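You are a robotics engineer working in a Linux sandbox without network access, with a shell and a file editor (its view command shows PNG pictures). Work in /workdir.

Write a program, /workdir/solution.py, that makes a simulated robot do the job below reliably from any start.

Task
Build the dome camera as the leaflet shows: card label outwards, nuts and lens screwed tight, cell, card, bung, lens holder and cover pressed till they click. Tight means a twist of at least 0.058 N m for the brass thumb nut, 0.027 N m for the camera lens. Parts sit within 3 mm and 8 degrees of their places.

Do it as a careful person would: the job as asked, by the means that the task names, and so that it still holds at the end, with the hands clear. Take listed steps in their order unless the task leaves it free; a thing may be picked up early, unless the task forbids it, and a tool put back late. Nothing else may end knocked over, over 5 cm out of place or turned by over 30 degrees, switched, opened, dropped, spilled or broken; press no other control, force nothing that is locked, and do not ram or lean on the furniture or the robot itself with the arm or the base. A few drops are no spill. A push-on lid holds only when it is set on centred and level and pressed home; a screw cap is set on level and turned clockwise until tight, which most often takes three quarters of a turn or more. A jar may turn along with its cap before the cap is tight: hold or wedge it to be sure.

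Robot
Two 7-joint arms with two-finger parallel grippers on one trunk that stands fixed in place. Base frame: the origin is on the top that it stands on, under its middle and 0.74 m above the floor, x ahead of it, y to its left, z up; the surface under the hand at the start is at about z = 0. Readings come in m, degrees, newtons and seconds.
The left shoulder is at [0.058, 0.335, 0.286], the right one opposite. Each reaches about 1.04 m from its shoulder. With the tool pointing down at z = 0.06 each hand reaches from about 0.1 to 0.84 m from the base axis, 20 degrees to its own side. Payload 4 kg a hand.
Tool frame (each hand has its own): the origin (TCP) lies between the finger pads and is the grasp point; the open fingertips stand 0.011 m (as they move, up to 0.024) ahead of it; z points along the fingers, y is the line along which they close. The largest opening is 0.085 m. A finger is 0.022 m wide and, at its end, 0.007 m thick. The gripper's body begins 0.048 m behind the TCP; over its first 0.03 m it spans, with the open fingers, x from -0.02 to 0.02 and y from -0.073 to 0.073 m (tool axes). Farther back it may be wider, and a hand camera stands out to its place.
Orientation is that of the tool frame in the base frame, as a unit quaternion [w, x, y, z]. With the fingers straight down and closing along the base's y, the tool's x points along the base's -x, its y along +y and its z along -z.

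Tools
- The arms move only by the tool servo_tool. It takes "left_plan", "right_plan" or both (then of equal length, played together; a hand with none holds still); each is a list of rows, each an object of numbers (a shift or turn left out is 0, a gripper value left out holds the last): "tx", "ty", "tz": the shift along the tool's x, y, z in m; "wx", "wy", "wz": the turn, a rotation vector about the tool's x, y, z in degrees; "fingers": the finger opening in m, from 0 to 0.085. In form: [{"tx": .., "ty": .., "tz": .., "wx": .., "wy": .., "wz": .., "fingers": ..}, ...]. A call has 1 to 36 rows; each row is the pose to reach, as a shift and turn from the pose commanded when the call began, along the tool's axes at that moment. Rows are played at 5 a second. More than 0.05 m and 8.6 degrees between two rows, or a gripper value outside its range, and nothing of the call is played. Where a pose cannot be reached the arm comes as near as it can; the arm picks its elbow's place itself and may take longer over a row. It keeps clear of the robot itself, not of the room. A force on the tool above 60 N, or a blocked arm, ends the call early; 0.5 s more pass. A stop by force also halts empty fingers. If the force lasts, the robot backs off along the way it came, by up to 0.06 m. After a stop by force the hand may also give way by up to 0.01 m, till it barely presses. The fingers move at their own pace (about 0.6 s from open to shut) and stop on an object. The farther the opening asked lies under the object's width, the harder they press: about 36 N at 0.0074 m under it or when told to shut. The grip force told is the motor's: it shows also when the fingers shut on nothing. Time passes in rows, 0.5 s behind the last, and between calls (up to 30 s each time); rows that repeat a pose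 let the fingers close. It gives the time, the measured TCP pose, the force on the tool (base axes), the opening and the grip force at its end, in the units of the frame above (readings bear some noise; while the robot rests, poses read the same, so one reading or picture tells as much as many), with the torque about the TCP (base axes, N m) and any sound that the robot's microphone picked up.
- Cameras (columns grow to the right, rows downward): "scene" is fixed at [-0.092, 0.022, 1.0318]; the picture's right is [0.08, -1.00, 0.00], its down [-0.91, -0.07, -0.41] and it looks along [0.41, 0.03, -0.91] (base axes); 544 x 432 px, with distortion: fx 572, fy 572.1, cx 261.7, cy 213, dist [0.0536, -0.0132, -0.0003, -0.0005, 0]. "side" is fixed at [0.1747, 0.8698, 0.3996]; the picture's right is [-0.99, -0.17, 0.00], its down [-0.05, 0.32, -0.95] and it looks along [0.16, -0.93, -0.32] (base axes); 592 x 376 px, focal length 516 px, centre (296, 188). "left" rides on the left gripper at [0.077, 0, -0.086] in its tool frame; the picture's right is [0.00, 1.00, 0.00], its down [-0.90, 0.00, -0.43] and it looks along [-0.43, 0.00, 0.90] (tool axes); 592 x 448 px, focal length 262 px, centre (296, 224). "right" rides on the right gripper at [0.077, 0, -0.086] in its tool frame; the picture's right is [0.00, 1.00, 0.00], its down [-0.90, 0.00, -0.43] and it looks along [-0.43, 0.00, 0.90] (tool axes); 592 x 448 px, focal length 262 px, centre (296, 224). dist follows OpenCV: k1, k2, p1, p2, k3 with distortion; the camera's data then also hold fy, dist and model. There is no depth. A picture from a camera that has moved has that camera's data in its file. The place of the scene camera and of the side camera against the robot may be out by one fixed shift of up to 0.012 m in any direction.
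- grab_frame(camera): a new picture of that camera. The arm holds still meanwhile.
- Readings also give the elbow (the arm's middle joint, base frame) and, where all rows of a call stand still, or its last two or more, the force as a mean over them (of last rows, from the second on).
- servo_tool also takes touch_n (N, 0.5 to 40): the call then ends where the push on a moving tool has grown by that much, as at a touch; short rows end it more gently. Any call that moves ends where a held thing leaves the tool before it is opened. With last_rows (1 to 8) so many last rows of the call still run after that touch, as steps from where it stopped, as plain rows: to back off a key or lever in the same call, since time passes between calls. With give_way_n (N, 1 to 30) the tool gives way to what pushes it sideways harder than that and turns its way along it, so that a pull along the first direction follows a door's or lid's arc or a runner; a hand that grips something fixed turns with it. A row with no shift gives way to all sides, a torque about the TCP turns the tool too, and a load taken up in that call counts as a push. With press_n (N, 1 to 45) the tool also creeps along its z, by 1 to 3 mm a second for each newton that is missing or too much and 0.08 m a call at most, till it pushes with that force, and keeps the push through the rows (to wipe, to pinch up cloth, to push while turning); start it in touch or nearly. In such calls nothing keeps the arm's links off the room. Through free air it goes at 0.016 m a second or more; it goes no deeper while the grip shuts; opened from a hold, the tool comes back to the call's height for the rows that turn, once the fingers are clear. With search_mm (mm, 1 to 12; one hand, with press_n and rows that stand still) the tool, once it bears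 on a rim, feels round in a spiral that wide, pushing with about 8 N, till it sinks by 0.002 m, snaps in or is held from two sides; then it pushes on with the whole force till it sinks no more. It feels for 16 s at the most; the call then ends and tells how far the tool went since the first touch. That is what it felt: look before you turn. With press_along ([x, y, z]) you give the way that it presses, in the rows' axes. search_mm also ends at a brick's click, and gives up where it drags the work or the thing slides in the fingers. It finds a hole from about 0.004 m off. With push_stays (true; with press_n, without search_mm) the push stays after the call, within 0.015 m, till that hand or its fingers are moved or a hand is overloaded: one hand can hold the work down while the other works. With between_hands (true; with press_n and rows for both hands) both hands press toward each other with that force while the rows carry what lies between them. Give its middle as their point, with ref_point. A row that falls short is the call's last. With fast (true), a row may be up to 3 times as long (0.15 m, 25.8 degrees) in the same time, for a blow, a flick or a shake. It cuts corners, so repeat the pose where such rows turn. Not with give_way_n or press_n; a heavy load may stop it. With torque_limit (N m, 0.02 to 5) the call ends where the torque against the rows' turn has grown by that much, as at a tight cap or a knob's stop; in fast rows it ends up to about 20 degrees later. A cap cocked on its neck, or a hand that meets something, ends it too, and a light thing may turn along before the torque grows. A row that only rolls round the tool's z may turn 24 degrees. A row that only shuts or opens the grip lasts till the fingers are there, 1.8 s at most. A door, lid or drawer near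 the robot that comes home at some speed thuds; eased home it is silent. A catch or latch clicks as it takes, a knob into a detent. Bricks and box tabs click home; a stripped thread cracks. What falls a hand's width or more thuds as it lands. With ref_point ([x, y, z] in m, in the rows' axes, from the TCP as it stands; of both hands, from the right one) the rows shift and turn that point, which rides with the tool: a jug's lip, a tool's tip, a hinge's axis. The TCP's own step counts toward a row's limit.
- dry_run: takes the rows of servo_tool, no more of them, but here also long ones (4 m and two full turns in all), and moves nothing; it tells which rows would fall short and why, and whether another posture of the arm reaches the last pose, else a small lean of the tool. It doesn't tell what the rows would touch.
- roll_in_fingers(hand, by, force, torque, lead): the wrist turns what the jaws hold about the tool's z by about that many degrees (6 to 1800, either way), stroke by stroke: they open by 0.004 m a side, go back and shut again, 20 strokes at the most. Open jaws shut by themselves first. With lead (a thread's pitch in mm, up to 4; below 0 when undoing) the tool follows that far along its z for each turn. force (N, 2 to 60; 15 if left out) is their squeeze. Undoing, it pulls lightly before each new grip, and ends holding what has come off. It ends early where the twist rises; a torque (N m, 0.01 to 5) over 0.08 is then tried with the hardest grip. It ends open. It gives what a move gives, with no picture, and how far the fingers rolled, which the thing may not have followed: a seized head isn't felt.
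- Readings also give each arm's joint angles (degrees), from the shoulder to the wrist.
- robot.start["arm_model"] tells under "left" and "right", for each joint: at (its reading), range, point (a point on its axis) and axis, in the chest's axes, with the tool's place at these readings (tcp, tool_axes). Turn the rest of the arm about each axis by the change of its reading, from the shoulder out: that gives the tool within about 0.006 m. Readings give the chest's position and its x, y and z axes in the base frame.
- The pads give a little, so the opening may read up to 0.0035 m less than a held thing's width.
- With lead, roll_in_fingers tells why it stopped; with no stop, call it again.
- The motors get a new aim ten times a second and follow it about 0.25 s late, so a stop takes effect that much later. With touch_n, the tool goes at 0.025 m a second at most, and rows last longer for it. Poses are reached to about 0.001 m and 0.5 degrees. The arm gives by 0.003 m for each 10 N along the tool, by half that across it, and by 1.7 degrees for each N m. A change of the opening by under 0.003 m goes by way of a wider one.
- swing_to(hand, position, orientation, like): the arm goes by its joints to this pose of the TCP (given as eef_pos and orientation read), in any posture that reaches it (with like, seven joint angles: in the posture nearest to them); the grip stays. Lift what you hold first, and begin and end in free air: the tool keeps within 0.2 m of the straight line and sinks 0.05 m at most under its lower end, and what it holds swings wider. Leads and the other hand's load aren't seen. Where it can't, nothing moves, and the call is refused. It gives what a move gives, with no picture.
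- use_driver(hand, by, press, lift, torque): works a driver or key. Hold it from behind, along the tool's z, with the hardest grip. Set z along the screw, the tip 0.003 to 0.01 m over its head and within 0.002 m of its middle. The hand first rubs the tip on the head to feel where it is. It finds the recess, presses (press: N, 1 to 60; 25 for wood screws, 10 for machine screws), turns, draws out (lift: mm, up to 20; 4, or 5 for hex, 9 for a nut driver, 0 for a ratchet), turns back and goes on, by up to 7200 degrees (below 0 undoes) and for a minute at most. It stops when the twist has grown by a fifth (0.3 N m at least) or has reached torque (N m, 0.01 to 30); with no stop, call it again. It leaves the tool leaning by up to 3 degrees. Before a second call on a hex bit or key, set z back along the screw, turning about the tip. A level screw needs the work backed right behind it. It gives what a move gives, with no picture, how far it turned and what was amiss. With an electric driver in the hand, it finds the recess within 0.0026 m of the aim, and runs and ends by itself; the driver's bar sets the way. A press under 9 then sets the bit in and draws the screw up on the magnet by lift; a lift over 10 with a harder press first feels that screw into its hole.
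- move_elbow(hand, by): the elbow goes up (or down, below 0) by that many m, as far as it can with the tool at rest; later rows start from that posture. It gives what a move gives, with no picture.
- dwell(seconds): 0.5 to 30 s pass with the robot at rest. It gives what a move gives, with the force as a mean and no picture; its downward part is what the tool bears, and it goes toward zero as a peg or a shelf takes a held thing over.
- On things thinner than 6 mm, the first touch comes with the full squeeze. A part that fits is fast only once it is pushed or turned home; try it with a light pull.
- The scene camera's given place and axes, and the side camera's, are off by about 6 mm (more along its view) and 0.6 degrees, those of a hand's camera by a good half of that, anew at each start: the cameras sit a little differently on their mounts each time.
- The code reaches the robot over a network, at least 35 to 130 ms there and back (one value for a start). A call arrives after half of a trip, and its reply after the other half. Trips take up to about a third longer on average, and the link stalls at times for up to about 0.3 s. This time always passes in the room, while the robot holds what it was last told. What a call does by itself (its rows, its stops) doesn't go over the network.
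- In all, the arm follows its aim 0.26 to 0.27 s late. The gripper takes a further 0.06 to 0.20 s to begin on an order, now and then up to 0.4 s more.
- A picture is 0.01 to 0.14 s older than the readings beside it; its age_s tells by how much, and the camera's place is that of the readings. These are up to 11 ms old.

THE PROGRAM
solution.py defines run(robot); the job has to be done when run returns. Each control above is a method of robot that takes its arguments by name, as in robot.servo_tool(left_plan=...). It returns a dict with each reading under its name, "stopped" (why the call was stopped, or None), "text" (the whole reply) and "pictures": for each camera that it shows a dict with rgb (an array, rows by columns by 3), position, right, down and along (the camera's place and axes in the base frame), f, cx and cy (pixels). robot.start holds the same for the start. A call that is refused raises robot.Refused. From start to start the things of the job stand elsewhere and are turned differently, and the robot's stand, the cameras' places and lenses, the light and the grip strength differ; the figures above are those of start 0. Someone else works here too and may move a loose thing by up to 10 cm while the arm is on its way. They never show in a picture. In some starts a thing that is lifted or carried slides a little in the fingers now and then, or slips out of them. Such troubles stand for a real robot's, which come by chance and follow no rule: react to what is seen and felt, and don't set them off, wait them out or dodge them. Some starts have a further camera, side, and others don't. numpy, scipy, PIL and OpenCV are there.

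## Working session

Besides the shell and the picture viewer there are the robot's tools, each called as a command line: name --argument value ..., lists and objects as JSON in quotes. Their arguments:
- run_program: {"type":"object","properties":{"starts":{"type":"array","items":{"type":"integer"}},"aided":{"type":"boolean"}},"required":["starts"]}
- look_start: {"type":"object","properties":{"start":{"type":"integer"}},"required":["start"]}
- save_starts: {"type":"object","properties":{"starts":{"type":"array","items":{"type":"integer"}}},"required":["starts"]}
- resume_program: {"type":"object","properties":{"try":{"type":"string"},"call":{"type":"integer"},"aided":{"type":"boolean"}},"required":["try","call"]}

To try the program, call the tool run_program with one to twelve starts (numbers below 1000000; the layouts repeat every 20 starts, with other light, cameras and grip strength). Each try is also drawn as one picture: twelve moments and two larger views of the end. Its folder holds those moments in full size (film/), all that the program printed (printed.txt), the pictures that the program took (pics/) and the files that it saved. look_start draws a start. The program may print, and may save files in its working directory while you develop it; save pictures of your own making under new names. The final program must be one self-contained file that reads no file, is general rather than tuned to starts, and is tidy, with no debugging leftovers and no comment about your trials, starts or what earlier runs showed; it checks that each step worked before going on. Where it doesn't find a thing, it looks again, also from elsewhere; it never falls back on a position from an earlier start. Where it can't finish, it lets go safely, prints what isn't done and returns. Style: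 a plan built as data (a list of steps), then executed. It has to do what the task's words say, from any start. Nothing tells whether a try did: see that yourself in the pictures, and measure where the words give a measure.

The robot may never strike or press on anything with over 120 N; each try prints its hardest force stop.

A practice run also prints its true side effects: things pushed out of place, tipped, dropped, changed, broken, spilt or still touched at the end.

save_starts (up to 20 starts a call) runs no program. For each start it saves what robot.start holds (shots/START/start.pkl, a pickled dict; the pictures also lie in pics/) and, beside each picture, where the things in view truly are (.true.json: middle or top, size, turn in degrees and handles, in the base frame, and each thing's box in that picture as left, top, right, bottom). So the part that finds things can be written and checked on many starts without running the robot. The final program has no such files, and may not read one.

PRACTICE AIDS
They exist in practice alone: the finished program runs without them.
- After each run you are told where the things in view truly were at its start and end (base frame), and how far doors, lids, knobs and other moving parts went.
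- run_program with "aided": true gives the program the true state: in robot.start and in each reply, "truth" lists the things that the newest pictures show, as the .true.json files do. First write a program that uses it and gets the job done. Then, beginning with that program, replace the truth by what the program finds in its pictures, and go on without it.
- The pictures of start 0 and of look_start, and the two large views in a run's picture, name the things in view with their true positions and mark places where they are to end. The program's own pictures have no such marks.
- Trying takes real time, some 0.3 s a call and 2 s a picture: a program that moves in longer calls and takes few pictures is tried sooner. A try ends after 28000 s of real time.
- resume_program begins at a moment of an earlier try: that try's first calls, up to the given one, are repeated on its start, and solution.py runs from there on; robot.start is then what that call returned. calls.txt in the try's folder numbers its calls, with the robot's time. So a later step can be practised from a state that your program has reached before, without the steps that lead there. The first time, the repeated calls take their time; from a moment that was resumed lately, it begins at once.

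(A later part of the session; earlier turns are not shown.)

View /workdir/v/scenes0.png

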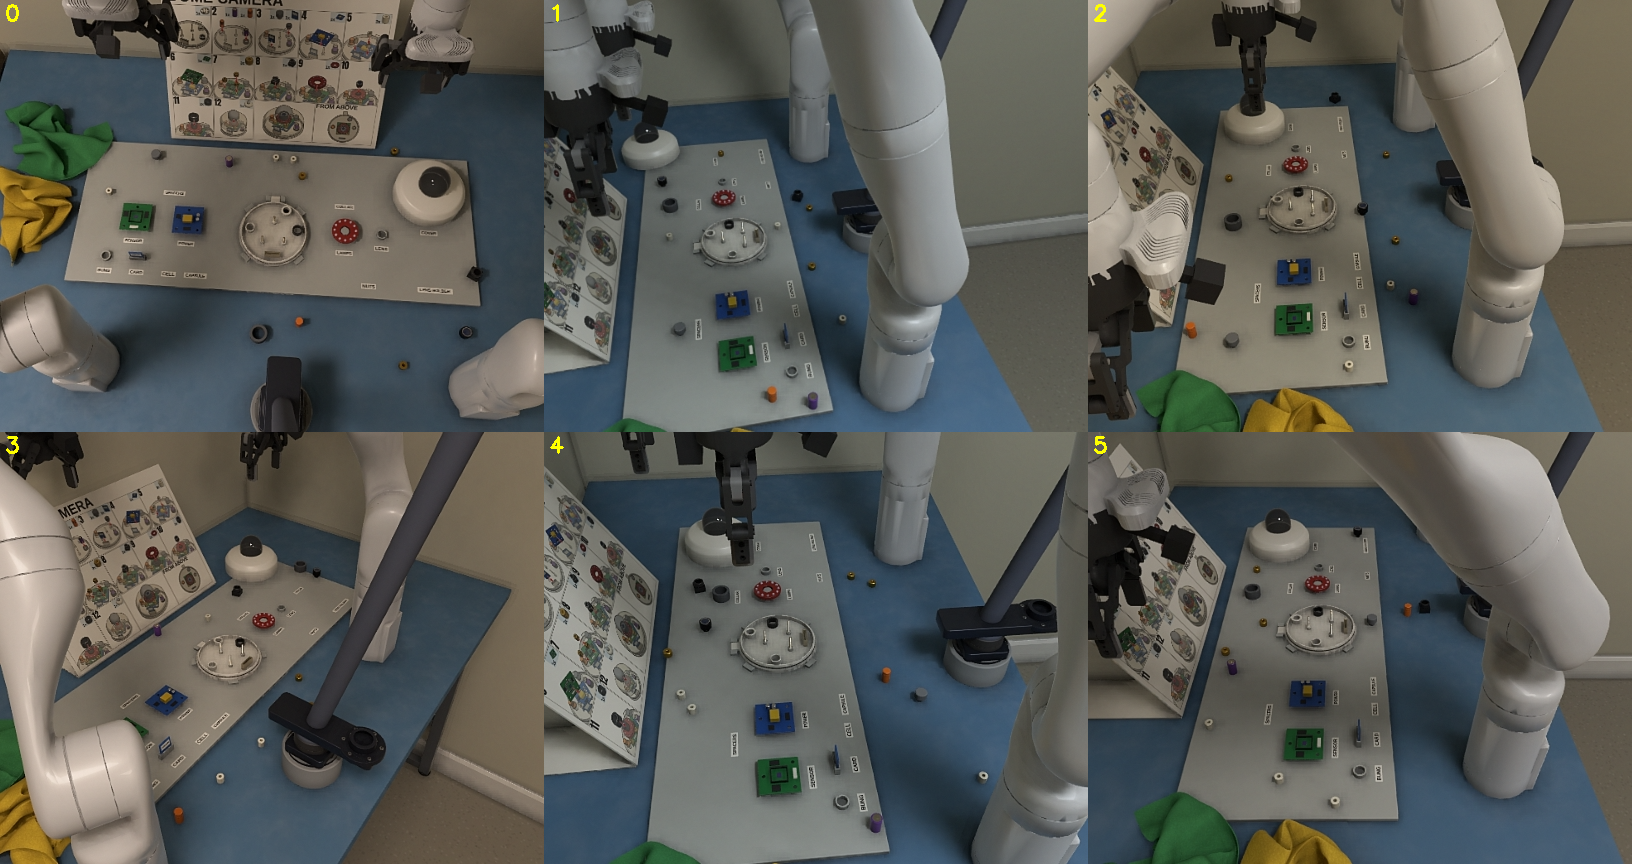

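View /workdir/v/scenes6.png

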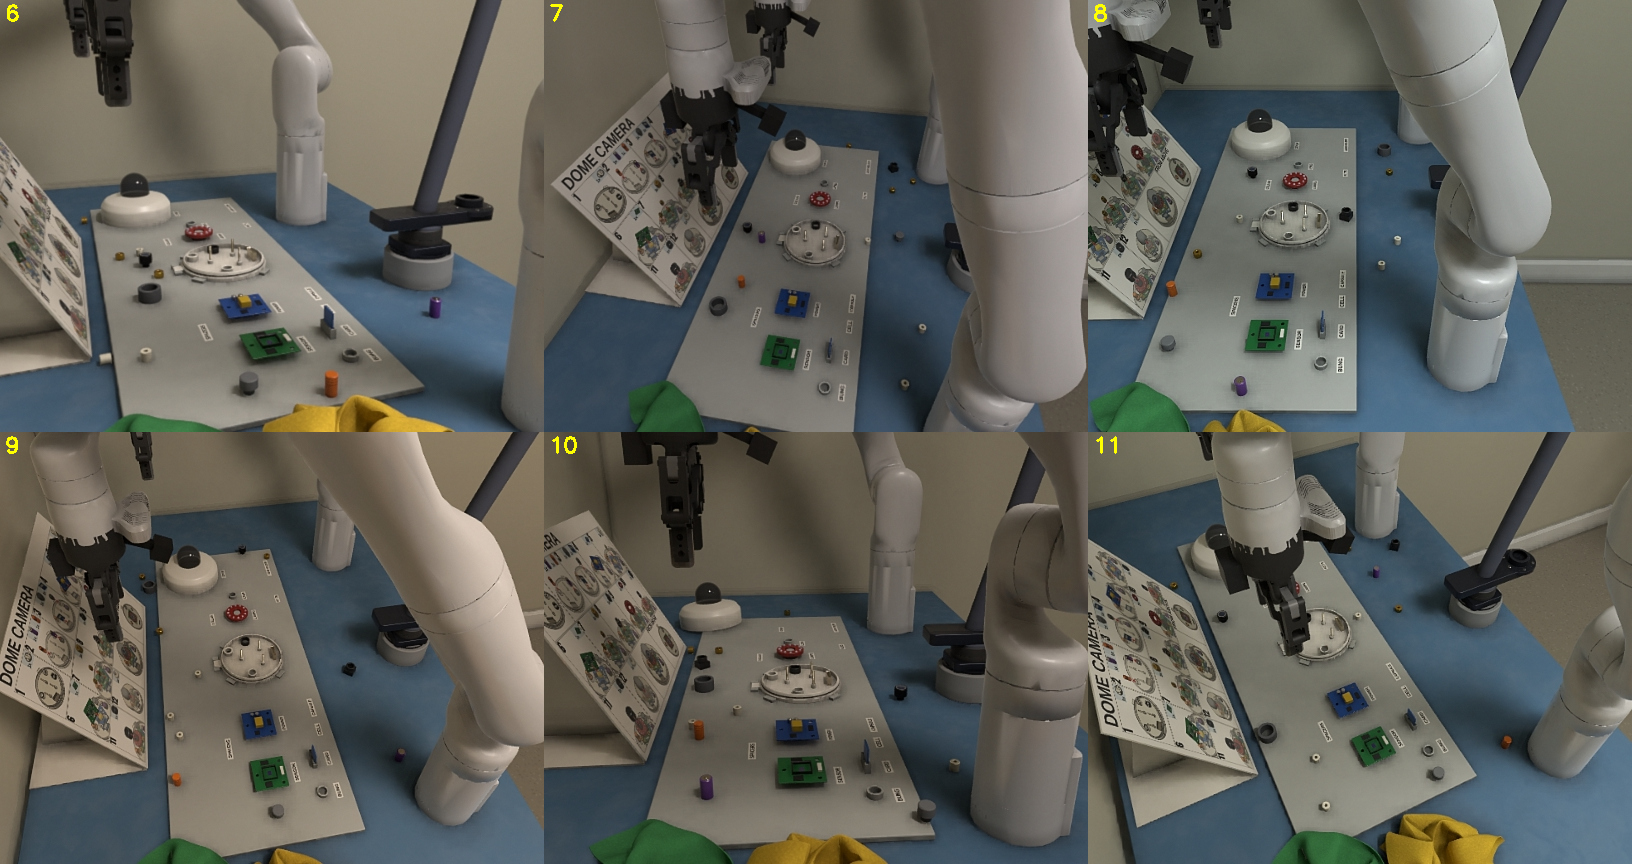

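```bash
cd /workdir; cat > tru.py <<'E'
import json,glob
def things(i):
    d={}
    for f in glob.glob(f'shots/{i}/pics/*.true.json'):
        for t in json.load(open(f))['things']:
            d[(t['name'],tuple(t['centre']))]=t
    return [d[k] for k in sorted(d)]
if __name__=='__main__':
  for i in range(20):
    print('---',i)
    for t in things(i):
        print('  ',t['name'][:14].ljust(14),t['centre'],t['yaw'],t['tilt'],t['foot_top_z'], t['size'] if i==0 else '',{k:v for k,v in t.items() if k not in('name','centre','yaw','tilt','foot_top_z','size','box')} or '')
E
python3 tru.py
```

```text
--- 0
   blue circuit b [0.335, 0.195, 0.023] -90.0 0 [0.017, 0.028] [0.056, 0.056, 0.011] 
   board spacer   [0.387, 0.356, 0.015] 143.0 0 [0.008, 0.021] [0.012, 0.012, 0.012] 
   board spacer   [0.481, -0.001, 0.014] 56.0 0 [0.008, 0.02] [0.012, 0.012, 0.012] 
   board spacer   [0.483, 0.034, 0.014] -149.0 0 [0.008, 0.02] [0.012, 0.012, 0.012] 
   brass thumb nu [0.091, -0.207, 0.005] 52.0 0 [0.0, 0.01] [0.014, 0.013, 0.01] 
   brass thumb nu [0.446, -0.02, 0.013] -64.0 0 [0.008, 0.018] [0.014, 0.013, 0.01] 
   brass thumb nu [0.518, -0.205, 0.005] 149.0 0 [0.0, 0.01] [0.014, 0.013, 0.01] 
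   cable hole bun [0.472, 0.275, 0.018] -4.0 0 [0.008, 0.027] [0.019, 0.019, 0.019] 
   camera lens    [0.153, -0.317, 0.011] -138.0 0 [0.0, 0.021] [0.02, 0.02, 0.021] 
   clock cell     [0.466, 0.127, 0.021] 159.0 0 [0.008, 0.035] [0.014, 0.014, 0.026] 
   drying capsule [0.152, -0.025, 0.012] -26.0 0 [0.0, 0.024] [0.013, 0.013, 0.024] 
   green sensor b [0.335, 0.295, 0.02] -90.0 0 [0.017, 0.023] [0.056, 0.056, 0.006] 
   lens collar    [0.128, 0.046, 0.009] 12.0 0 [0.0, 0.018] [0.031, 0.031, 0.018] 
   lens holder    [0.262, -0.342, 0.018] 60.0 0 [0.008, 0.028] [0.02, 0.02, 0.02] 
   memory card    [0.255, 0.28, 0.024] -90.0 0 [0.008, 0.04] [0.024, 0.002, 0.032] 
   night lamp rin [0.33, -0.105, 0.02] -90.0 0 [0.017, 0.023] [0.05, 0.05, 0.006] 
--- 1
   blue circuit b [0.285, 0.145, 0.023] -90.0 0 [0.017, 0.028]  
   board spacer   [0.102, 0.202, 0.006] 152.0 0 [0.0, 0.012]  
   board spacer   [0.178, -0.049, 0.014] -150.0 0 [0.008, 0.02]  
   board spacer   [0.395, -0.054, 0.014] 18.0 0 [0.008, 0.02]  
   brass thumb nu [0.1, -0.106, 0.005] 109.0 0 [0.0, 0.01]  
   brass thumb nu [0.129, 0.068, 0.005] -82.0 0 [0.0, 0.01]  
   brass thumb nu [0.276, -0.341, 0.013] -121.0 0 [0.008, 0.018]  
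   cable hole bun [0.374, 0.183, 0.018] -28.0 0 [0.008, 0.027]  
   camera lens    [0.412, -0.237, 0.019] -166.0 0 [0.008, 0.029]  
   clock cell     [0.184, 0.348, 0.021] 165.0 0 [0.008, 0.034]  
   drying capsule [0.241, 0.327, 0.02] 134.0 0 [0.008, 0.032]  
   green sensor b [0.285, 0.245, 0.02] -90.0 0 [0.017, 0.023]  
   lens collar    [0.394, -0.151, 0.017] 130.0 0 [0.008, 0.026]  
   lens holder    [0.119, -0.148, 0.01] -119.0 0 [0.0, 0.02]  
   memory card    [0.205, 0.23, 0.024] -90.0 0 [0.008, 0.04]  
   night lamp rin [0.28, -0.155, 0.02] -90.0 0 [0.017, 0.023]  
--- 2
   blue circuit b [0.335, 0.145, 0.023] -90.0 0 [0.017, 0.028]  
   board spacer   [0.178, 0.178, 0.006] -93.0 0 [0.0, 0.012]  
   board spacer   [0.258, 0.335, 0.014] 1.0 0 [0.008, 0.02]  
   board spacer   [0.467, 0.132, 0.014] 36.0 0 [0.008, 0.02]  
   brass thumb nu [0.139, -0.195, 0.005] -70.0 0 [0.0, 0.01]  
   brass thumb nu [0.154, 0.07, 0.005] 166.0 0 [0.0, 0.01]  
   brass thumb nu [0.464, -0.127, 0.013] -65.0 0 [0.008, 0.018]  
   cable hole bun [0.426, 0.28, 0.018] 20.0 0 [0.008, 0.027]  
   camera lens    [0.207, -0.004, 0.019] -162.0 0 [0.008, 0.029]  
   clock cell     [0.145, 0.211, 0.013] -2.0 0 [0.0, 0.026]  
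   drying capsule [0.488, 0.257, 0.02] -112.0 0 [0.008, 0.033]  
   green sensor b [0.335, 0.245, 0.02] -90.0 0 [0.017, 0.023]  
   lens collar    [0.445, 0.012, 0.017] -24.0 0 [0.008, 0.026]  
   lens holder    [0.234, -0.438, 0.01] 137.0 0 [0.0, 0.02]  
   memory card    [0.255, 0.23, 0.024] -90.0 0 [0.008, 0.04]  
   night lamp rin [0.33, -0.155, 0.02] -90.0 0 [0.017, 0.023]  
--- 3
   blue circuit b [0.285, 0.045, 0.023] -90.0 0 [0.017, 0.028]  
   board spacer   [0.091, 0.016, 0.006] -49.0 0 [0.0, 0.012]  
   board spacer   [0.101, 0.115, 0.006] 124.0 0 [0.0, 0.012]  
   board spacer   [0.391, -0.197, 0.014] 3.0 0 [0.008, 0.02]  
   brass thumb nu [0.067, -0.107, 0.005] 149.0 0 [0.0, 0.01]  
   brass thumb nu [0.127, -0.16, 0.005] -83.0 0 [0.0, 0.01]  
   cable hole bun [0.096, -0.066, 0.01] 52.0 0 [0.0, 0.019]  
   camera lens    [0.288, -0.493, 0.019] -65.0 0 [0.008, 0.029]  
   clock cell     [0.444, -0.094, 0.021] -13.0 0 [0.008, 0.035]  
   dome cover     [0.445, -0.432, 0.053] 170.0 0 [0.008, 0.098]  
   drying capsule [0.107, 0.205, 0.012] -71.0 0 [0.0, 0.024]  
   green sensor b [0.285, 0.145, 0.02] -90.0 0 [0.017, 0.023]  
   lens collar    [0.339, -0.498, 0.017] 5.0 0 [0.008, 0.026]  
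   lens holder    [0.401, -0.316, 0.018] 106.0 0 [0.008, 0.028]  
   memory card    [0.205, 0.13, 0.024] -90.0 0 [0.008, 0.04]  
   night lamp rin [0.28, -0.255, 0.02] -90.0 0 [0.017, 0.023]  
--- 4
   blue circuit b [0.335, 0.095, 0.023] -90.0 0 [0.017, 0.028]  
   board spacer   [0.057, 0.216, 0.006] 97.0 0 [0.0, 0.012]  
   board spacer   [0.457, 0.064, 0.014] 164.0 0 [0.008, 0.02]  
   board spacer   [0.475, 0.033, 0.014] 172.0 0 [0.008, 0.02]  
   brass thumb nu [0.13, -0.226, 0.005] -118.0 0 [0.0, 0.01]  
   brass thumb nu [0.166, -0.253, 0.005] 146.0 0 [0.0, 0.01]  
   brass thumb nu [0.502, -0.062, 0.013] 64.0 0 [0.008, 0.018]  
   cable hole bun [0.107, 0.065, 0.01] -152.0 0 [0.0, 0.019]  
   camera lens    [0.441, -0.119, 0.019] 82.0 0 [0.008, 0.029]  
   clock cell     [0.218, 0.278, 0.022] 127.0 0 [0.009, 0.035]  
   drying capsule [0.152, 0.02, 0.012] 48.0 0 [0.0, 0.024]  
   green sensor b [0.335, 0.195, 0.02] -90.0 0 [0.017, 0.023]  
   lens collar    [0.415, -0.205, 0.017] -90.0 0 [0.008, 0.026]  
   lens holder    [0.456, -0.233, 0.018] 13.0 0 [0.008, 0.028]  
   memory card    [0.255, 0.18, 0.024] -90.0 0 [0.008, 0.04]  
   night lamp rin [0.33, -0.205, 0.02] -90.0 0 [0.017, 0.023]  
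--- 5
   blue circuit b [0.335, 0.195, 0.023] -90.0 0 [0.017, 0.028]  
   board spacer   [0.289, 0.39, 0.015] -22.0 0 [0.009, 0.021]  
   board spacer   [0.367, 0.352, 0.014] 168.0 0 [0.008, 0.021]  
   board spacer   [0.481, 0.255, 0.014] -47.0 0 [0.008, 0.02]  
   brass thumb nu [0.427, 0.011, 0.013] 54.0 0 [0.008, 0.018]  
   brass thumb nu [0.46, -0.165, 0.013] -174.0 0 [0.008, 0.018]  
   brass thumb nu [0.484, 0.09, 0.013] -38.0 0 [0.008, 0.018]  
   cable hole bun [0.225, 0.01, 0.018] 134.0 0 [0.008, 0.027]  
   camera lens    [0.245, -0.31, 0.019] 137.0 0 [0.008, 0.029]  
   clock cell     [0.464, 0.137, 0.021] 177.0 0 [0.008, 0.035]  
   drying capsule [0.155, -0.028, 0.012] 64.0 0 [0.0, 0.024]  
   green sensor b [0.335, 0.295, 0.02] -90.0 0 [0.017, 0.023]  
   lens collar    [0.458, -0.081, 0.017] 13.0 0 [0.008, 0.026]  
   lens holder    [0.12, -0.043, 0.01] 91.0 0 [0.0, 0.02]  
   memory card    [0.255, 0.28, 0.024] -90.0 0 [0.008, 0.04]  
   night lamp rin [0.33, -0.105, 0.02] -90.0 0 [0.017, 0.023]  
--- 6
   blue circuit b [0.285, 0.045, 0.023] -90.0 0 [0.017, 0.028]  
   board spacer   [0.389, -0.203, 0.014] 56.0 0 [0.008, 0.02]  
   board spacer   [0.421, 0.121, 0.014] 77.0 0 [0.008, 0.02]  
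   board spacer   [0.463, 0.1, 0.006] -87.0 90 [-0.002, 0.013]  
   brass thumb nu [0.373, -0.105, 0.013] -151.0 0 [0.008, 0.018]  
   brass thumb nu [0.421, -0.197, 0.013] 120.0 0 [0.008, 0.018]  
   brass thumb nu [0.468, -0.431, 0.007] 88.0 90 [-0.002, 0.015]  
   cable hole bun [0.331, 0.216, 0.018] -128.0 0 [0.009, 0.028]  
   camera lens    [0.386, -0.153, 0.019] 87.0 0 [0.008, 0.029]  
   clock cell     [0.047, 0.117, 0.013] -158.0 0 [0.0, 0.026]  
   drying capsule [0.254, 0.245, 0.021] 74.0 0 [0.009, 0.033]  
   green sensor b [0.285, 0.145, 0.02] -90.0 0 [0.017, 0.023]  
   lens collar    [0.396, -0.033, 0.017] 104.0 0 [0.008, 0.026]  
   lens holder    [0.021, -0.406, 0.01] 145.0 0 [0.0, 0.02]  
   memory card    [0.205, 0.13, 0.024] -90.0 0 [0.008, 0.04]  
   night lamp rin [0.28, -0.255, 0.02] -90.0 0 [0.017, 0.023]  
--- 7
   blue circuit b [0.335, 0.145, 0.023] -90.0 0 [0.017, 0.028]  
   board spacer   [0.102, 0.15, 0.006] 145.0 0 [0.0, 0.012]  
   board spacer   [0.132, 0.258, 0.006] -50.0 0 [0.0, 0.012]  
   board spacer   [0.211, -0.041, 0.014] -177.0 0 [0.008, 0.02]  
   brass thumb nu [0.114, -0.281, 0.005] -97.0 0 [0.0, 0.01]  
   brass thumb nu [0.164, -0.237, 0.005] -97.0 0 [0.0, 0.01]  
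   brass thumb nu [0.289, -0.411, 0.007] -2.0 90 [-0.002, 0.015]  
   cable hole bun [0.145, -0.07, 0.01] 167.0 0 [0.0, 0.019]  
   camera lens    [0.47, -0.03, 0.019] 85.0 0 [0.008, 0.029]  
   clock cell     [0.432, -0.007, 0.021] -174.0 0 [0.008, 0.035]  
   drying capsule [0.44, 0.116, 0.02] -57.0 0 [0.008, 0.032]  
   green sensor b [0.335, 0.245, 0.02] -90.0 0 [0.017, 0.023]  
   lens collar    [0.466, 0.175, 0.017] -97.0 0 [0.008, 0.026]  
   lens holder    [0.164, -0.327, 0.01] 122.0 0 [0.0, 0.02]  
   memory card    [0.255, 0.23, 0.024] -90.0 0 [0.008, 0.04]  
   night lamp rin [0.33, -0.155, 0.02] -90.0 0 [0.017, 0.023]  
--- 8
   blue circuit b [0.335, 0.195, 0.023] -90.0 0 [0.017, 0.028]  
   board spacer   [0.131, 0.068, 0.006] 131.0 0 [0.0, 0.012]  
   board spacer   [0.162, 0.134, 0.006] -135.0 0 [0.0, 0.012]  
   board spacer   [0.423, 0.017, 0.014] -20.0 0 [0.008, 0.02]  
   brass thumb nu [0.134, -0.159, 0.005] 53.0 0 [0.0, 0.01]  
   brass thumb nu [0.447, -0.383, 0.005] -84.0 0 [0.0, 0.01]  
   brass thumb nu [0.479, 0.114, 0.013] 32.0 0 [0.008, 0.018]  
   cable hole bun [0.473, 0.312, 0.018] -159.0 0 [0.008, 0.027]  
   camera lens    [0.421, -0.133, 0.019] 128.0 0 [0.008, 0.029]  
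   clock cell     [0.358, 0.383, 0.022] -4.0 0 [0.009, 0.035]  
   drying capsule [0.497, 0.205, 0.02] 120.0 0 [0.008, 0.032]  
   green sensor b [0.335, 0.295, 0.02] -90.0 0 [0.017, 0.023]  
   lens collar    [0.141, -0.246, 0.009] -60.0 0 [0.0, 0.018]  
   lens holder    [0.224, 0.006, 0.018] 155.0 0 [0.008, 0.028]  
   memory card    [0.255, 0.28, 0.024] -90.0 0 [0.008, 0.04]  
   night lamp rin [0.33, -0.105, 0.02] -90.0 0 [0.017, 0.023]  
--- 9
   blue circuit b [0.335, 0.145, 0.023] -90.0 0 [0.017, 0.028]  
   board spacer   [0.433, 0.004, 0.014] 0.0 0 [0.008, 0.02]  
   board spacer   [0.478, 0.142, 0.014] 79.0 0 [0.008, 0.02]  
   board spacer   [0.492, 0.097, 0.014] 144.0 0 [0.008, 0.02]  
   brass thumb nu [0.221, -0.361, 0.013] -68.0 0 [0.008, 0.018]  
   brass thumb nu [0.504, -0.135, 0.013] 3.0 0 [0.008, 0.018]  
   brass thumb nu [0.539, -0.342, 0.005] 133.0 0 [0.0, 0.01]  
   cable hole bun [0.335, 0.313, 0.018] -102.0 0 [0.009, 0.028]  
   camera lens    [0.28, -0.392, 0.019] -178.0 0 [0.008, 0.029]  
   clock cell     [0.104, 0.249, 0.013] -55.0 0 [0.0, 0.026]  
   drying capsule [0.488, 0.229, 0.02] 142.0 0 [0.008, 0.032]  
   green sensor b [0.335, 0.245, 0.02] -90.0 0 [0.017, 0.023]  
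   lens collar    [0.522, -0.295, 0.009] -97.0 0 [0.0, 0.018]  
   lens holder    [0.127, 0.042, 0.01] -131.0 0 [0.0, 0.02]  
   memory card    [0.255, 0.23, 0.024] -90.0 0 [0.008, 0.04]  
   night lamp rin [0.33, -0.155, 0.02] -90.0 0 [0.017, 0.023]  
--- 10
   blue circuit b [0.285, 0.145, 0.023] -90.0 0 [0.017, 0.028]  
   board spacer   [0.094, 0.23, 0.006] 134.0 0 [0.0, 0.012]  
   board spacer   [0.368, 0.074, 0.014] 105.0 0 [0.008, 0.02]  
   board spacer   [0.428, 0.113, 0.014] -80.0 0 [0.008, 0.02]  
   brass thumb nu [0.273, -0.443, 0.005] 78.0 0 [0.0, 0.01]  
   brass thumb nu [0.412, -0.183, 0.013] 57.0 0 [0.008, 0.018]  
   brass thumb nu [0.466, -0.207, 0.007] 88.0 90 [-0.002, 0.015]  
   cable hole bun [0.159, 0.336, 0.018] 48.0 0 [0.008, 0.027]  
   camera lens    [0.115, 0.025, 0.011] 38.0 0 [0.0, 0.021]  
   clock cell     [0.394, 0.278, 0.022] -19.0 0 [0.008, 0.035]  
   drying capsule [0.416, 0.142, 0.02] 122.0 0 [0.008, 0.032]  
   green sensor b [0.285, 0.245, 0.02] -90.0 0 [0.017, 0.023]  
   lens collar    [0.424, -0.02, 0.017] -149.0 0 [0.008, 0.026]  
   lens holder    [0.436, -0.114, 0.018] 125.0 0 [0.008, 0.028]  
   memory card    [0.205, 0.23, 0.024] -90.0 0 [0.008, 0.04]  
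   night lamp rin [0.28, -0.155, 0.02] -90.0 0 [0.017, 0.023]  
--- 11
   blue circuit b [0.335, 0.095, 0.023] -90.0 0 [0.017, 0.028]  
   board spacer   [0.229, -0.077, 0.014] -13.0 0 [0.008, 0.02]  
   board spacer   [0.43, 0.173, 0.014] -177.0 0 [0.008, 0.02]  
   board spacer   [0.448, 0.253, 0.015] -104.0 0 [0.009, 0.021]  
   brass thumb nu [0.14, -0.067, 0.005] -59.0 0 [0.0, 0.01]  
   brass thumb nu [0.152, -0.282, 0.005] -32.0 0 [0.0, 0.01]  
   brass thumb nu [0.541, -0.332, 0.005] 84.0 0 [0.0, 0.01]  
   cable hole bun [0.265, 0.284, 0.018] 82.0 0 [0.009, 0.028]  
   camera lens    [0.476, -0.188, 0.019] 103.0 0 [0.008, 0.029]  
   clock cell     [0.135, -0.177, 0.013] -67.0 0 [0.0, 0.026]  
   drying capsule [0.129, 0.283, 0.012] 122.0 0 [0.0, 0.024]  
   green sensor b [0.335, 0.195, 0.02] -90.0 0 [0.017, 0.023]  
   lens collar    [0.486, 0.095, 0.017] -159.0 0 [0.008, 0.026]  
   lens holder    [0.053, -0.241, 0.01] 138.0 0 [0.0, 0.02]  
   memory card    [0.255, 0.18, 0.024] -90.0 0 [0.008, 0.04]  
   night lamp rin [0.33, -0.205, 0.02] -90.0 0 [0.017, 0.023]  
--- 12
   blue circuit b [0.335, 0.145, 0.023] -90.0 0 [0.017, 0.028]  
   board spacer   [0.267, 0.353, 0.015] -21.0 0 [0.009, 0.021]  
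   board spacer   [0.32, 0.319, 0.015] -27.0 0 [0.009, 0.021]  
   board spacer   [0.481, -0.073, 0.014] 55.0 0 [0.008, 0.02]  
   brass thumb nu [0.17, -0.236, 0.005] 133.0 0 [0.0, 0.01]  
   brass thumb nu [0.275, -0.444, 0.005] -116.0 0 [0.0, 0.01]  
   brass thumb nu [0.491, 0.009, 0.013] 161.0 0 [0.008, 0.018]  
   cable hole bun [0.483, 0.232, 0.018] 2.0 0 [0.008, 0.027]  
   camera lens    [0.443, -0.178, 0.019] -1.0 0 [0.008, 0.029]  
   clock cell     [0.471, 0.05, 0.021] 144.0 0 [0.008, 0.035]  
   drying capsule [0.138, 0.095, 0.012] 91.0 0 [0.0, 0.024]  
   green sensor b [0.335, 0.245, 0.02] -90.0 0 [0.017, 0.023]  
   lens collar    [0.199, 0.013, 0.016] -30.0 30 [-0.003, 0.034]  
   lens holder    [0.156, -0.194, 0.01] 59.0 0 [0.0, 0.02]  
   memory card    [0.255, 0.23, 0.024] -90.0 0 [0.008, 0.04]  
   night lamp rin [0.33, -0.155, 0.02] -90.0 0 [0.017, 0.023]  
--- 13
   blue circuit b [0.335, 0.295, 0.023] -90.0 0 [0.017, 0.028]  
   board spacer   [0.358, 0.456, 0.014] -48.0 0 [0.008, 0.02]  
   board spacer   [0.456, 0.072, 0.014] -122.0 0 [0.008, 0.02]  
   board spacer   [0.482, 0.284, 0.014] 106.0 0 [0.008, 0.02]  
   brass thumb nu [0.085, -0.096, 0.005] -26.0 0 [0.0, 0.01]  
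   brass thumb nu [0.455, -0.077, 0.013] 115.0 0 [0.008, 0.018]  
   brass thumb nu [0.494, 0.083, 0.013] 176.0 0 [0.008, 0.018]  
   cable hole bun [0.112, 0.444, 0.01] -148.0 0 [0.0, 0.019]  
   camera lens    [0.43, 0.031, 0.019] 66.0 0 [0.008, 0.029]  
   clock cell     [0.211, 0.477, 0.021] -31.0 0 [0.008, 0.035]  
   drying capsule [0.449, 0.207, 0.02] -57.0 0 [0.008, 0.032]  
   green sensor b [0.335, 0.395, 0.02] -90.0 0 [0.017, 0.023]  
   lens collar    [0.139, -0.033, 0.009] -170.0 0 [0.0, 0.018]  
   lens holder    [0.491, -0.057, 0.018] 58.0 0 [0.008, 0.028]  
   memory card    [0.255, 0.38, 0.024] -90.0 0 [0.008, 0.04]  
   night lamp rin [0.33, -0.005, 0.02] -90.0 0 [0.017, 0.023]  
--- 14
   blue circuit b [0.335, 0.295, 0.023] -90.0 0 [0.017, 0.028]  
   board spacer   [0.112, 0.258, 0.006] -41.0 0 [0.0, 0.012]  
   board spacer   [0.439, 0.234, 0.014] -147.0 0 [0.008, 0.02]  
   board spacer   [0.496, 0.177, 0.014] -51.0 0 [0.008, 0.02]  
   brass thumb nu [0.115, -0.095, 0.005] -6.0 0 [0.0, 0.01]  
   brass thumb nu [0.116, -0.21, 0.005] -108.0 0 [0.0, 0.01]  
   brass thumb nu [0.22, 0.09, 0.013] 103.0 0 [0.008, 0.018]  
   cable hole bun [0.145, 0.3, 0.01] 174.0 0 [0.0, 0.019]  
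   camera lens    [0.466, 0.014, 0.019] 131.0 0 [0.008, 0.029]  
   clock cell     [0.141, 0.133, 0.013] -91.0 0 [0.0, 0.026]  
   drying capsule [0.459, 0.068, 0.02] -50.0 0 [0.008, 0.032]  
   green sensor b [0.335, 0.395, 0.02] -90.0 0 [0.017, 0.023]  
   lens collar    [0.125, 0.004, 0.009] -139.0 0 [0.0, 0.018]  
   lens holder    [0.179, -0.277, 0.01] 35.0 0 [0.0, 0.02]  
   memory card    [0.255, 0.38, 0.024] -90.0 0 [0.008, 0.04]  
   night lamp rin [0.33, -0.005, 0.02] -90.0 0 [0.017, 0.023]  
--- 15
   blue circuit b [0.335, 0.095, 0.023] -90.0 0 [0.017, 0.028]  
   board spacer   [0.207, -0.118, 0.014] 41.0 0 [0.008, 0.02]  
   board spacer   [0.464, 0.051, 0.014] -40.0 0 [0.008, 0.02]  
   board spacer   [0.5, 0.099, 0.015] 136.0 0 [0.009, 0.021]  
   brass thumb nu [0.043, -0.237, 0.005] 136.0 0 [0.0, 0.01]  
   brass thumb nu [0.127, -0.107, 0.005] -74.0 0 [0.0, 0.01]  
   brass thumb nu [0.461, -0.227, 0.013] -68.0 0 [0.008, 0.018]  
   cable hole bun [0.095, 0.077, 0.01] 81.0 0 [0.0, 0.019]  
   camera lens    [0.147, -0.2, 0.011] -178.0 0 [0.0, 0.021]  
   clock cell     [0.492, 0.161, 0.022] 69.0 0 [0.008, 0.035]  
   drying capsule [0.238, 0.27, 0.02] -71.0 0 [0.008, 0.032]  
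   green sensor b [0.335, 0.195, 0.02] -90.0 0 [0.017, 0.023]  
   lens collar    [0.467, -0.098, 0.017] -137.0 0 [0.008, 0.026]  
   lens holder    [0.5, -0.194, 0.019] -97.0 0 [0.008, 0.029]  
   memory card    [0.255, 0.18, 0.024] -90.0 0 [0.008, 0.04]  
   night lamp rin [0.33, -0.205, 0.02] -90.0 0 [0.017, 0.023]  
--- 16
   blue circuit b [0.335, -0.005, 0.023] -90.0 0 [0.017, 0.028]  
   board spacer   [0.448, 0.113, 0.014] 34.0 0 [0.008, 0.02]  
   board spacer   [0.456, -0.113, 0.014] 124.0 0 [0.008, 0.02]  
   board spacer   [0.462, -0.242, 0.014] 159.0 0 [0.008, 0.02]  
   brass thumb nu [0.17, -0.51, 0.005] 45.0 0 [0.0, 0.01]  
   brass thumb nu [0.185, -0.088, 0.005] 55.0 0 [0.0, 0.01]  
   brass thumb nu [0.461, -0.193, 0.013] 154.0 0 [0.008, 0.018]  
   cable hole bun [0.092, 0.09, 0.01] -88.0 0 [0.0, 0.019]  
   camera lens    [0.163, -0.161, 0.011] -12.0 180 [0.0, 0.021]  
   clock cell     [0.431, -0.147, 0.021] 62.0 0 [0.008, 0.035]  
   drying capsule [0.055, -0.065, 0.012] -42.0 0 [0.0, 0.024]  
   green sensor b [0.335, 0.095, 0.02] -90.0 0 [0.017, 0.023]  
   lens collar    [0.448, -0.068, 0.017] -16.0 0 [0.008, 0.026]  
   lens holder    [0.546, -0.429, 0.01] 73.0 0 [0.0, 0.02]  
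   memory card    [0.255, 0.08, 0.024] -90.0 0 [0.008, 0.04]  
   night lamp rin [0.33, -0.305, 0.02] -90.0 0 [0.017, 0.023]  
--- 17
   blue circuit b [0.285, 0.145, 0.023] -90.0 0 [0.017, 0.028]  
   board spacer   [0.24, 0.311, 0.015] -176.0 0 [0.009, 0.021]  
   board spacer   [0.425, 0.203, 0.014] -167.0 0 [0.008, 0.02]  
   board spacer   [0.465, 0.207, 0.006] -87.0 90 [-0.002, 0.013]  
   brass thumb nu [0.123, -0.176, 0.005] -96.0 0 [0.0, 0.01]  
   brass thumb nu [0.426, 0.026, 0.013] -47.0 0 [0.008, 0.018]  
   cable hole bun [0.443, 0.155, 0.018] 157.0 0 [0.008, 0.027]  
   clock cell     [0.319, 0.324, 0.022] 104.0 0 [0.009, 0.035]  
   dome camera le [0.58, -0.024, 0.133] -89.0 0 [0.0, 0.265]  
   dome cover     [0.37, -0.315, 0.053] -90.0 0 [0.008, 0.098]  
   drying capsule [0.162, 0.372, 0.006] -2.0 90 [-0.003, 0.015]  
   green sensor b [0.285, 0.245, 0.02] -90.0 0 [0.017, 0.023]  
   lens collar    [0.417, -0.1, 0.017] 25.0 0 [0.008, 0.026]  
   lens holder    [0.368, -0.179, 0.018] 2.0 0 [0.008, 0.028]  
   memory card    [0.205, 0.23, 0.024] -90.0 0 [0.008, 0.04]  
   night lamp rin [0.28, -0.155, 0.02] -90.0 0 [0.017, 0.023]  
--- 18
   blue circuit b [0.285, 0.045, 0.023] -90.0 0 [0.017, 0.028]  
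   board spacer   [0.384, -0.056, 0.014] 9.0 0 [0.008, 0.02]  
   board spacer   [0.404, 0.126, 0.014] -11.0 0 [0.008, 0.02]  
   board spacer   [0.411, -0.155, 0.014] 6.0 0 [0.008, 0.02]  
   brass thumb nu [0.177, -0.119, 0.013] 123.0 0 [0.008, 0.018]  
   brass thumb nu [0.426, -0.101, 0.013] -36.0 0 [0.008, 0.018]  
   brass thumb nu [0.447, -0.319, 0.013] -87.0 0 [0.008, 0.018]  
   cable hole bun [0.419, 0.079, 0.018] 121.0 0 [0.008, 0.027]  
   camera lens    [0.404, -0.212, 0.019] 44.0 0 [0.008, 0.029]  
   clock cell     [0.265, 0.208, 0.022] -19.0 0 [0.009, 0.035]  
   drying capsule [0.076, 0.032, 0.012] 26.0 0 [0.0, 0.024]  
   green sensor b [0.285, 0.145, 0.02] -90.0 0 [0.017, 0.023]  
   lens collar    [0.1, -0.116, 0.009] -172.0 0 [0.0, 0.018]  
   lens holder    [0.203, -0.451, 0.018] -170.0 0 [0.008, 0.028]  
   memory card    [0.205, 0.13, 0.024] -90.0 0 [0.008, 0.04]  
   night lamp rin [0.28, -0.255, 0.02] -90.0 0 [0.017, 0.023]  
--- 19
   blue circuit b [0.335, 0.145, 0.023] -90.0 0 [0.017, 0.028]  
   board spacer   [0.424, 0.098, 0.014] 8.0 0 [0.008, 0.02]  
   board spacer   [0.438, -0.004, 0.014] -64.0 0 [0.008, 0.02]  
   board spacer   [0.463, 0.034, 0.014] -66.0 0 [0.008, 0.02]  
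   brass thumb nu [0.212, 0.038, 0.013] -7.0 0 [0.008, 0.018]  
   brass thumb nu [0.219, -0.005, 0.013] -4.0 0 [0.008, 0.018]  
   brass thumb nu [0.366, -0.351, 0.013] -89.0 0 [0.008, 0.018]  
   cable hole bun [0.501, 0.248, 0.018] -166.0 0 [0.009, 0.028]  
   camera lens    [0.112, -0.092, 0.011] 26.0 0 [0.0, 0.021]  
   clock cell     [0.294, 0.336, 0.021] 30.0 0 [0.008, 0.034]  
   drying capsule [0.147, 0.05, 0.012] -56.0 0 [0.0, 0.024]  
   green sensor b [0.335, 0.245, 0.02] -90.0 0 [0.017, 0.023]  
   lens collar    [0.195, -0.064, 0.014] -90.0 21 [0.0, 0.028]  
   lens holder    [0.297, -0.433, 0.01] 33.0 0 [0.0, 0.02]  
   memory card    [0.255, 0.23, 0.024] -90.0 0 [0.008, 0.04]  
   night lamp rin [0.33, -0.155, 0.02] -90.0 0 [0.017, 0.023]  
```

View /workdir/v/scenes12.png

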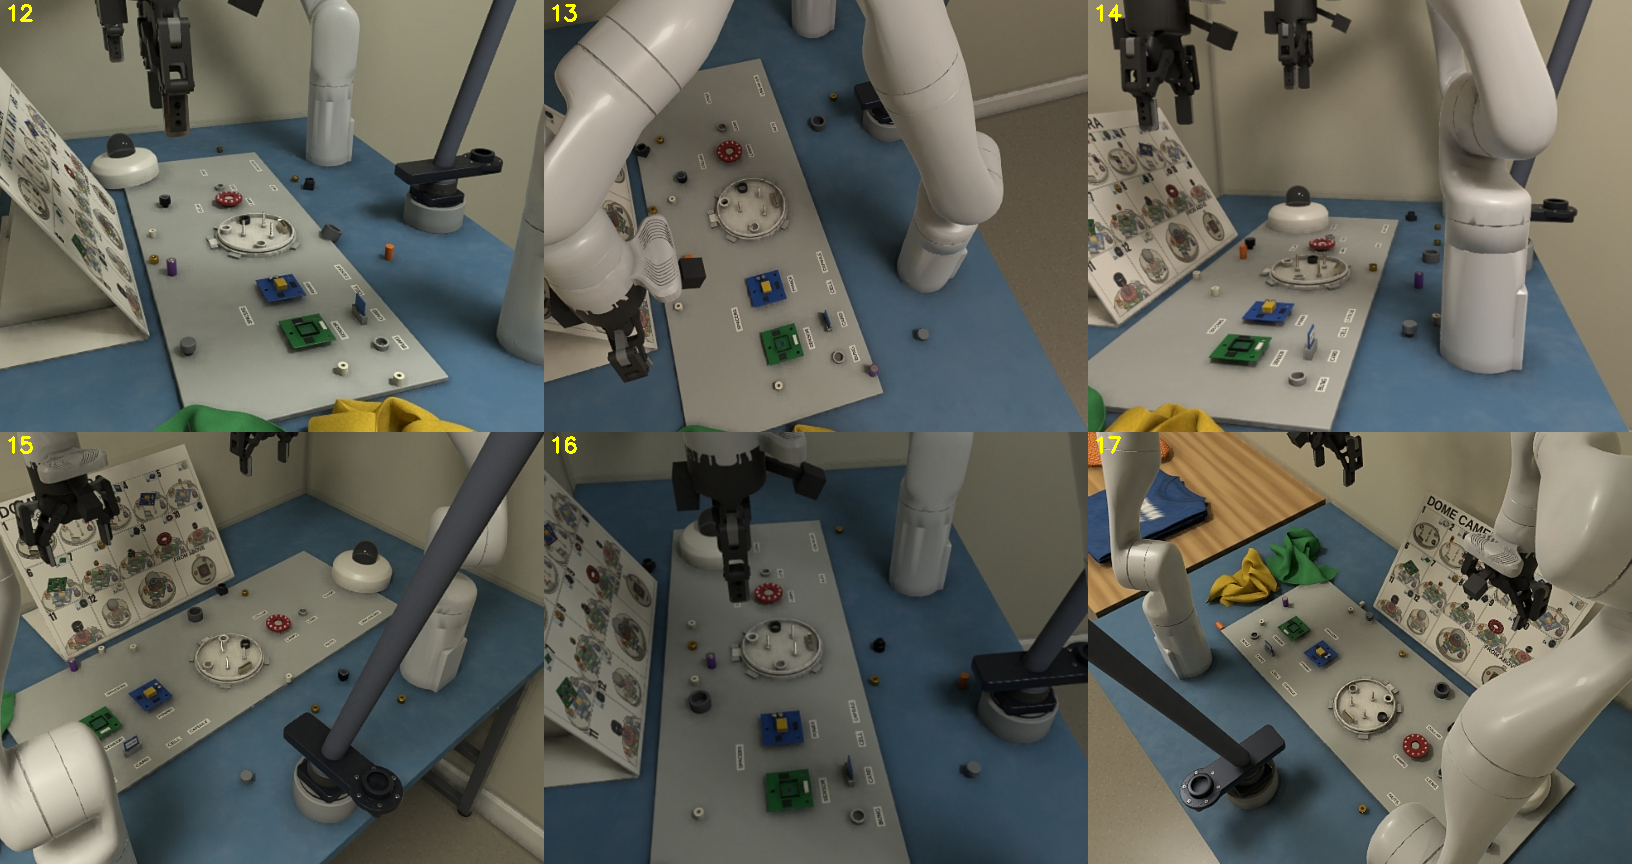

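```bash
cd /workdir; mkdir -p dev; cat > dev/lib0.py <<'E'
import numpy as np, cv2, pickle, json, os, time
from scipy.spatial.transform import Rotation as Rot
np.set_printoptions(precision=4, suppress=True, linewidth=160)
DOWN = np.diag([-1.0, 1.0, -1.0])
def Rz(d): return Rot.from_euler('z', d, degrees=True).as_matrix()
def Ry(d): return Rot.from_euler('y', d, degrees=True).as_matrix()
def Rx(d): return Rot.from_euler('x', d, degrees=True).as_matrix()
def down(yaw=0, pitch=0): return Rz(yaw) @ Ry(-pitch) @ DOWN
class Bot:
    def __init__(s, robot):
        s.r = robot; s.last = robot.start; s.n = 0
    def pose(s, h):
        q = s.last[h + '_orientation']
        return np.array(s.last[h + '_eef_pos'], float), Rot.from_quat([q[1], q[2], q[3], q[0]]).as_matrix()
    def call(s, name, **k):
        r = getattr(s.r, name)(**k)
        if 'left_eef_pos' in r: s.last = r
        return r
    def rows(s, h, p, R=None, fingers=None, step=0.04, turn=8, hold=0):
        p0, R0 = s.pose(h)
        d = R0.T @ (np.array(p) - p0)
        w = np.zeros(3) if R is None else Rot.from_matrix(R0.T @ R).as_rotvec(degrees=True)
        n = int(max(1, np.ceil(np.linalg.norm(d) / step), np.ceil(np.linalg.norm(w) / turn)))
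        out = []
        for i in list(range(1, n + 1)) + [n] * hold:
            r = dict(zip(('tx', 'ty', 'tz', 'wx', 'wy', 'wz'), map(float, np.r_[d, w] * i / n)))
            if fingers is not None: r['fingers'] = fingers
            out.append(r)
        return out
    def move(s, h, p, R=None, fingers=None, step=0.04, turn=8, hold=0, **k):
        while True:
            rows = s.rows(h, p, R, fingers, step, turn, hold)
            r = s.call('servo_tool', **{h + '_plan': rows[:36]}, **k)
            if r['stopped']: print('STOP', r['stopped'])
            if len(rows) <= 36 or r['stopped']: return r
    def grip(s, h, w, n=3):
        return s.call('servo_tool', **{h + '_plan': [{'fingers': w}] * n})
    def snap(s, cam, name):
        r = s.r.grab_frame(camera=cam)
        p = dict(r['pictures'][cam])
        p['truth'] = r.get('truth')
        for h in ('left', 'right'):
            p[h] = s.pose(h); p[h + '_opening'] = s.last[h + '_opening']
        pickle.dump(p, open(name + '.pkl', 'wb'))
        cv2.imwrite(name + '.png', p['rgb'][:, :, ::-1])
        return p
    def st(s, h, tag=''):
        p, R = s.pose(h); L = s.last
        print(tag, h, 't', L['time'], 'p', p, 'rv', Rot.from_matrix(R @ DOWN.T).as_rotvec(degrees=True).round(2), 'F', L[h + '_wrist_force'], 'T', L[h + '_torque'], 'op', L[h + '_opening'], 'g', L[h + '_finger_force'], 'stop', L['stopped'], {k: v for k, v in L.items() if not k.startswith(('left_', 'right_', 'chest')) and k not in ('text', 'pictures', 'truth', 'time', 'stopped', 'arm_model')} or '')
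def campose(pos, R):
    return np.array(pos) - R @ np.array([0.077, 0, -0.086])
E
cat > dev/e1.py <<'E'
def run(robot):
    b = Bot(robot)
    print(os.getcwd(), os.listdir('.'), os.path.exists('/workdir/dev'))
    print(robot.start.get('truth'))
    r = b.move('left', [0.35, 0.4, 0.3], down())
    print(r['text']); print(r.keys(), r['pictures'].keys())
    r = b.move('right', [0.35, 0.0, 0.25], down())
    print(r.keys(), r['pictures'].keys())
    p = b.snap('right', 'a0'); print(p['truth'])
    b.snap('scene', 's0')
    R = down(0, 35)
    b.move('right', campose([0.36, 0.03, 0.28], R), R); b.st('right')
    b.snap('right', 'a1')
    k = 0
    for (x, z) in ((0.50, 0.26), (0.465, 0.20), (0.435, 0.15)):
        for y in (0.17, 0.08, -0.01, -0.1):
            b.move('right', campose([x, y, z], R), R); b.st('right')
            b.snap('right', 'l%d' % k); k += 1
E
cat dev/lib0.py dev/e1.py > solution.py
```

```text
(no output)
```

run_program --starts '[0]' --aided true

```text
start 0: the program ran to its end; ended at 27 s after 30 calls; force stops 0; side effects: none; picture: runs/002_start0/film.png
truly, at the start (base frame, m): drying capsule middle [0.152, -0.025, 0.012], turned -26.0 degrees; blue circuit board middle [0.335, 0.195, 0.023], turned -90.0 degrees; green sensor board middle [0.335, 0.295, 0.02], turned -90.0 degrees; board spacer middle [0.387, 0.356, 0.015], turned 143.0 degrees; board spacer middle [0.483, 0.034, 0.014], turned -149.0 degrees; board spacer middle [0.481, -0.001, 0.014], turned 56.0 degrees; night lamp ring middle [0.33, -0.105, 0.02], turned -90.0 degrees; lens collar middle [0.128, 0.046, 0.009], turned 12.0 degrees; clock cell middle [0.466, 0.127, 0.021], turned 159.0 degrees; memory card middle [0.255, 0.28, 0.024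], turned -90.0 degrees; cable hole bung middle [0.472, 0.275, 0.018], turned -4.0 degrees; brass thumb nut middle [0.446, -0.02, 0.013], turned -64.0 degrees; brass thumb nut middle [0.091, -0.207, 0.005], turned 52.0 degrees; brass thumb nut middle [0.518, -0.205, 0.005], turned 149.0 degrees; lens holder middle [0.262, -0.342, 0.018], turned 60.0 degrees; camera lens middle [0.153, -0.317, 0.011], turned -138.0 degrees
truly, at the end (base frame, m): drying capsule middle [0.152, -0.025, 0.012], turned -26.0 degrees; blue circuit board middle [0.335, 0.195, 0.023], turned -90.0 degrees; green sensor board middle [0.335, 0.295, 0.02], turned -90.0 degrees; board spacer middle [0.387, 0.356, 0.015], turned 143.0 degrees; board spacer middle [0.483, 0.034, 0.014], turned -149.0 degrees; board spacer middle [0.481, -0.001, 0.014], turned 56.0 degrees; night lamp ring middle [0.33, -0.105, 0.02], turned -90.0 degrees; lens collar middle [0.128, 0.046, 0.009], turned 12.0 degrees; clock cell middle [0.466, 0.127, 0.021], turned 159.0 degrees; memory card middle [0.255, 0.28, 0.024], turned -90.0 degrees; cable hole bung middle [0.472, 0.275, 0.018], turned -4.0 degrees; brass thumb nut middle [0.446, -0.02, 0.013], turned -64.0 degrees; brass thumb nut middle [0.091, -0.207, 0.005], turned 52.0 degrees; brass thumb nut middle [0.518, -0.205, 0.005], turned 149.0 degrees; lens holder middle [0.262, -0.342, 0.018], turned 60.0 degrees; camera lens middle [0.153, -0.317, 0.011], turned -138.0 degrees
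 {"right joints allow a turn about the tool's z of": [360.0, -100.0]}
 right t 7.8 p [0.6121 0.1678 0.2343] rv [  0.12 -35.17  -0.23] F [-0.2, 0.4, 1.6] T [0.02, 0.02, 0.02] op 0.0852 g 0.1 stop None {"right joints allow a turn about the tool's z of": [330.0, -70.0]}
 right t 9.2 p [0.6126 0.0812 0.2337] rv [  0.35 -35.17   0.23] F [-0.2, -0.9, -0.1] T [-0.05, 0.05, 0.03] op 0.0852 g 0.0 stop None {"right joints allow a turn about the tool's z of": [350.0, -80.0]}
 right t 10.5 p [ 0.6128 -0.0103  0.234 ] rv [ -0.35 -34.91  -0.12] F [-0.1, 0.1, -0.3] T [-0.03, 0.03, -0.03] op 0.0852 g 0.1 stop None {"right joints allow a turn about the tool's z of": [360.0, -80.0]}
 right t 12.6 p [ 0.6123 -0.0991  0.2325] rv [  0.   -35.02   0.23] F [-0.5, 0.0, -0.5] T [0.02, 0.04, -0.03] op 0.0852 g 0.1 stop None {"right joints allow a turn about the tool's z of": [360.0, -80.0]}
 right t 15.5 p [0.5785 0.169  0.1787] rv [  0.23 -35.02  -0.47] F [-0.8, -0.2, 0.1] T [-0.01, -0.04, -0.01] op 0.0852 g 0.1 stop None {"right joints allow a turn about the tool's z of": [330.0, -80.0]}
 right t 17.6 p [0.5781 0.0802 0.1723] rv [ -0.23 -34.66   0.35] F [0.4, 0.1, 0.3] T [-0.02, -0.02, 0.04] op 0.0852 g 0.1 stop None {"right joints allow a turn about the tool's z of": [350.0, -90.0]}
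 right t 19.1 p [ 0.5783 -0.0094  0.172 ] rv [  0.35 -35.28  -0.12] F [0.5, 0.4, -0.1] T [0.01, 0.04, -0.02] op 0.0852 g 0.1 stop None {"right joints allow a turn about the tool's z of": [360.0, -90.0]}
 right t 20.6 p [ 0.5758 -0.1003  0.1752] rv [ -0.12 -35.02  -0.23] F [-0.7, -0.8, 0.4] T [0.04, 0.03, 0.03] op 0.0852 g 0.0 stop None {"right joints allow a turn about the tool's z of": [360.0, -90.0]}
 right t 22.9 p [0.5465 0.1709 0.1236] rv [ -0.35 -34.8    0.12] F [-0.3, 0.8, -0.4] T [-0.04, -0.01, -0.01] op 0.0852 g 0.2 stop None {"right joints allow a turn about the tool's z of": [330.0, -90.0]}
 right t 24.2 p [0.5475 0.0786 0.1247] rv [  0.12 -35.17   0.23] F [-0.2, -0.1, 0.0] T [-0.02, -0.02, 0.0] op 0.0852 g 0.0 stop None {"right joints allow a turn about the tool's z of": [350.0, -100.0]}
 right t 25.6 p [ 0.5484 -0.0099  0.1216] rv [  0.12 -35.17  -0.12] F [0.1, 1.1, -0.2] T [0.03, 0.03, 0.0] op 0.0852 g 0.1 stop None {"right joints allow a turn about the tool's z of": [360.0, -100.0]}
 right t 27.0 p [ 0.5462 -0.0995  0.122 ] rv [  0.   -34.66  -0.12] F [0.4, -1.1, -0.2] T [-0.01, -0.03, 0.01] op 0.0852 g 0.0 stop None {"right joints allow a turn about the tool's z of": [240.0, -110.0]}
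```

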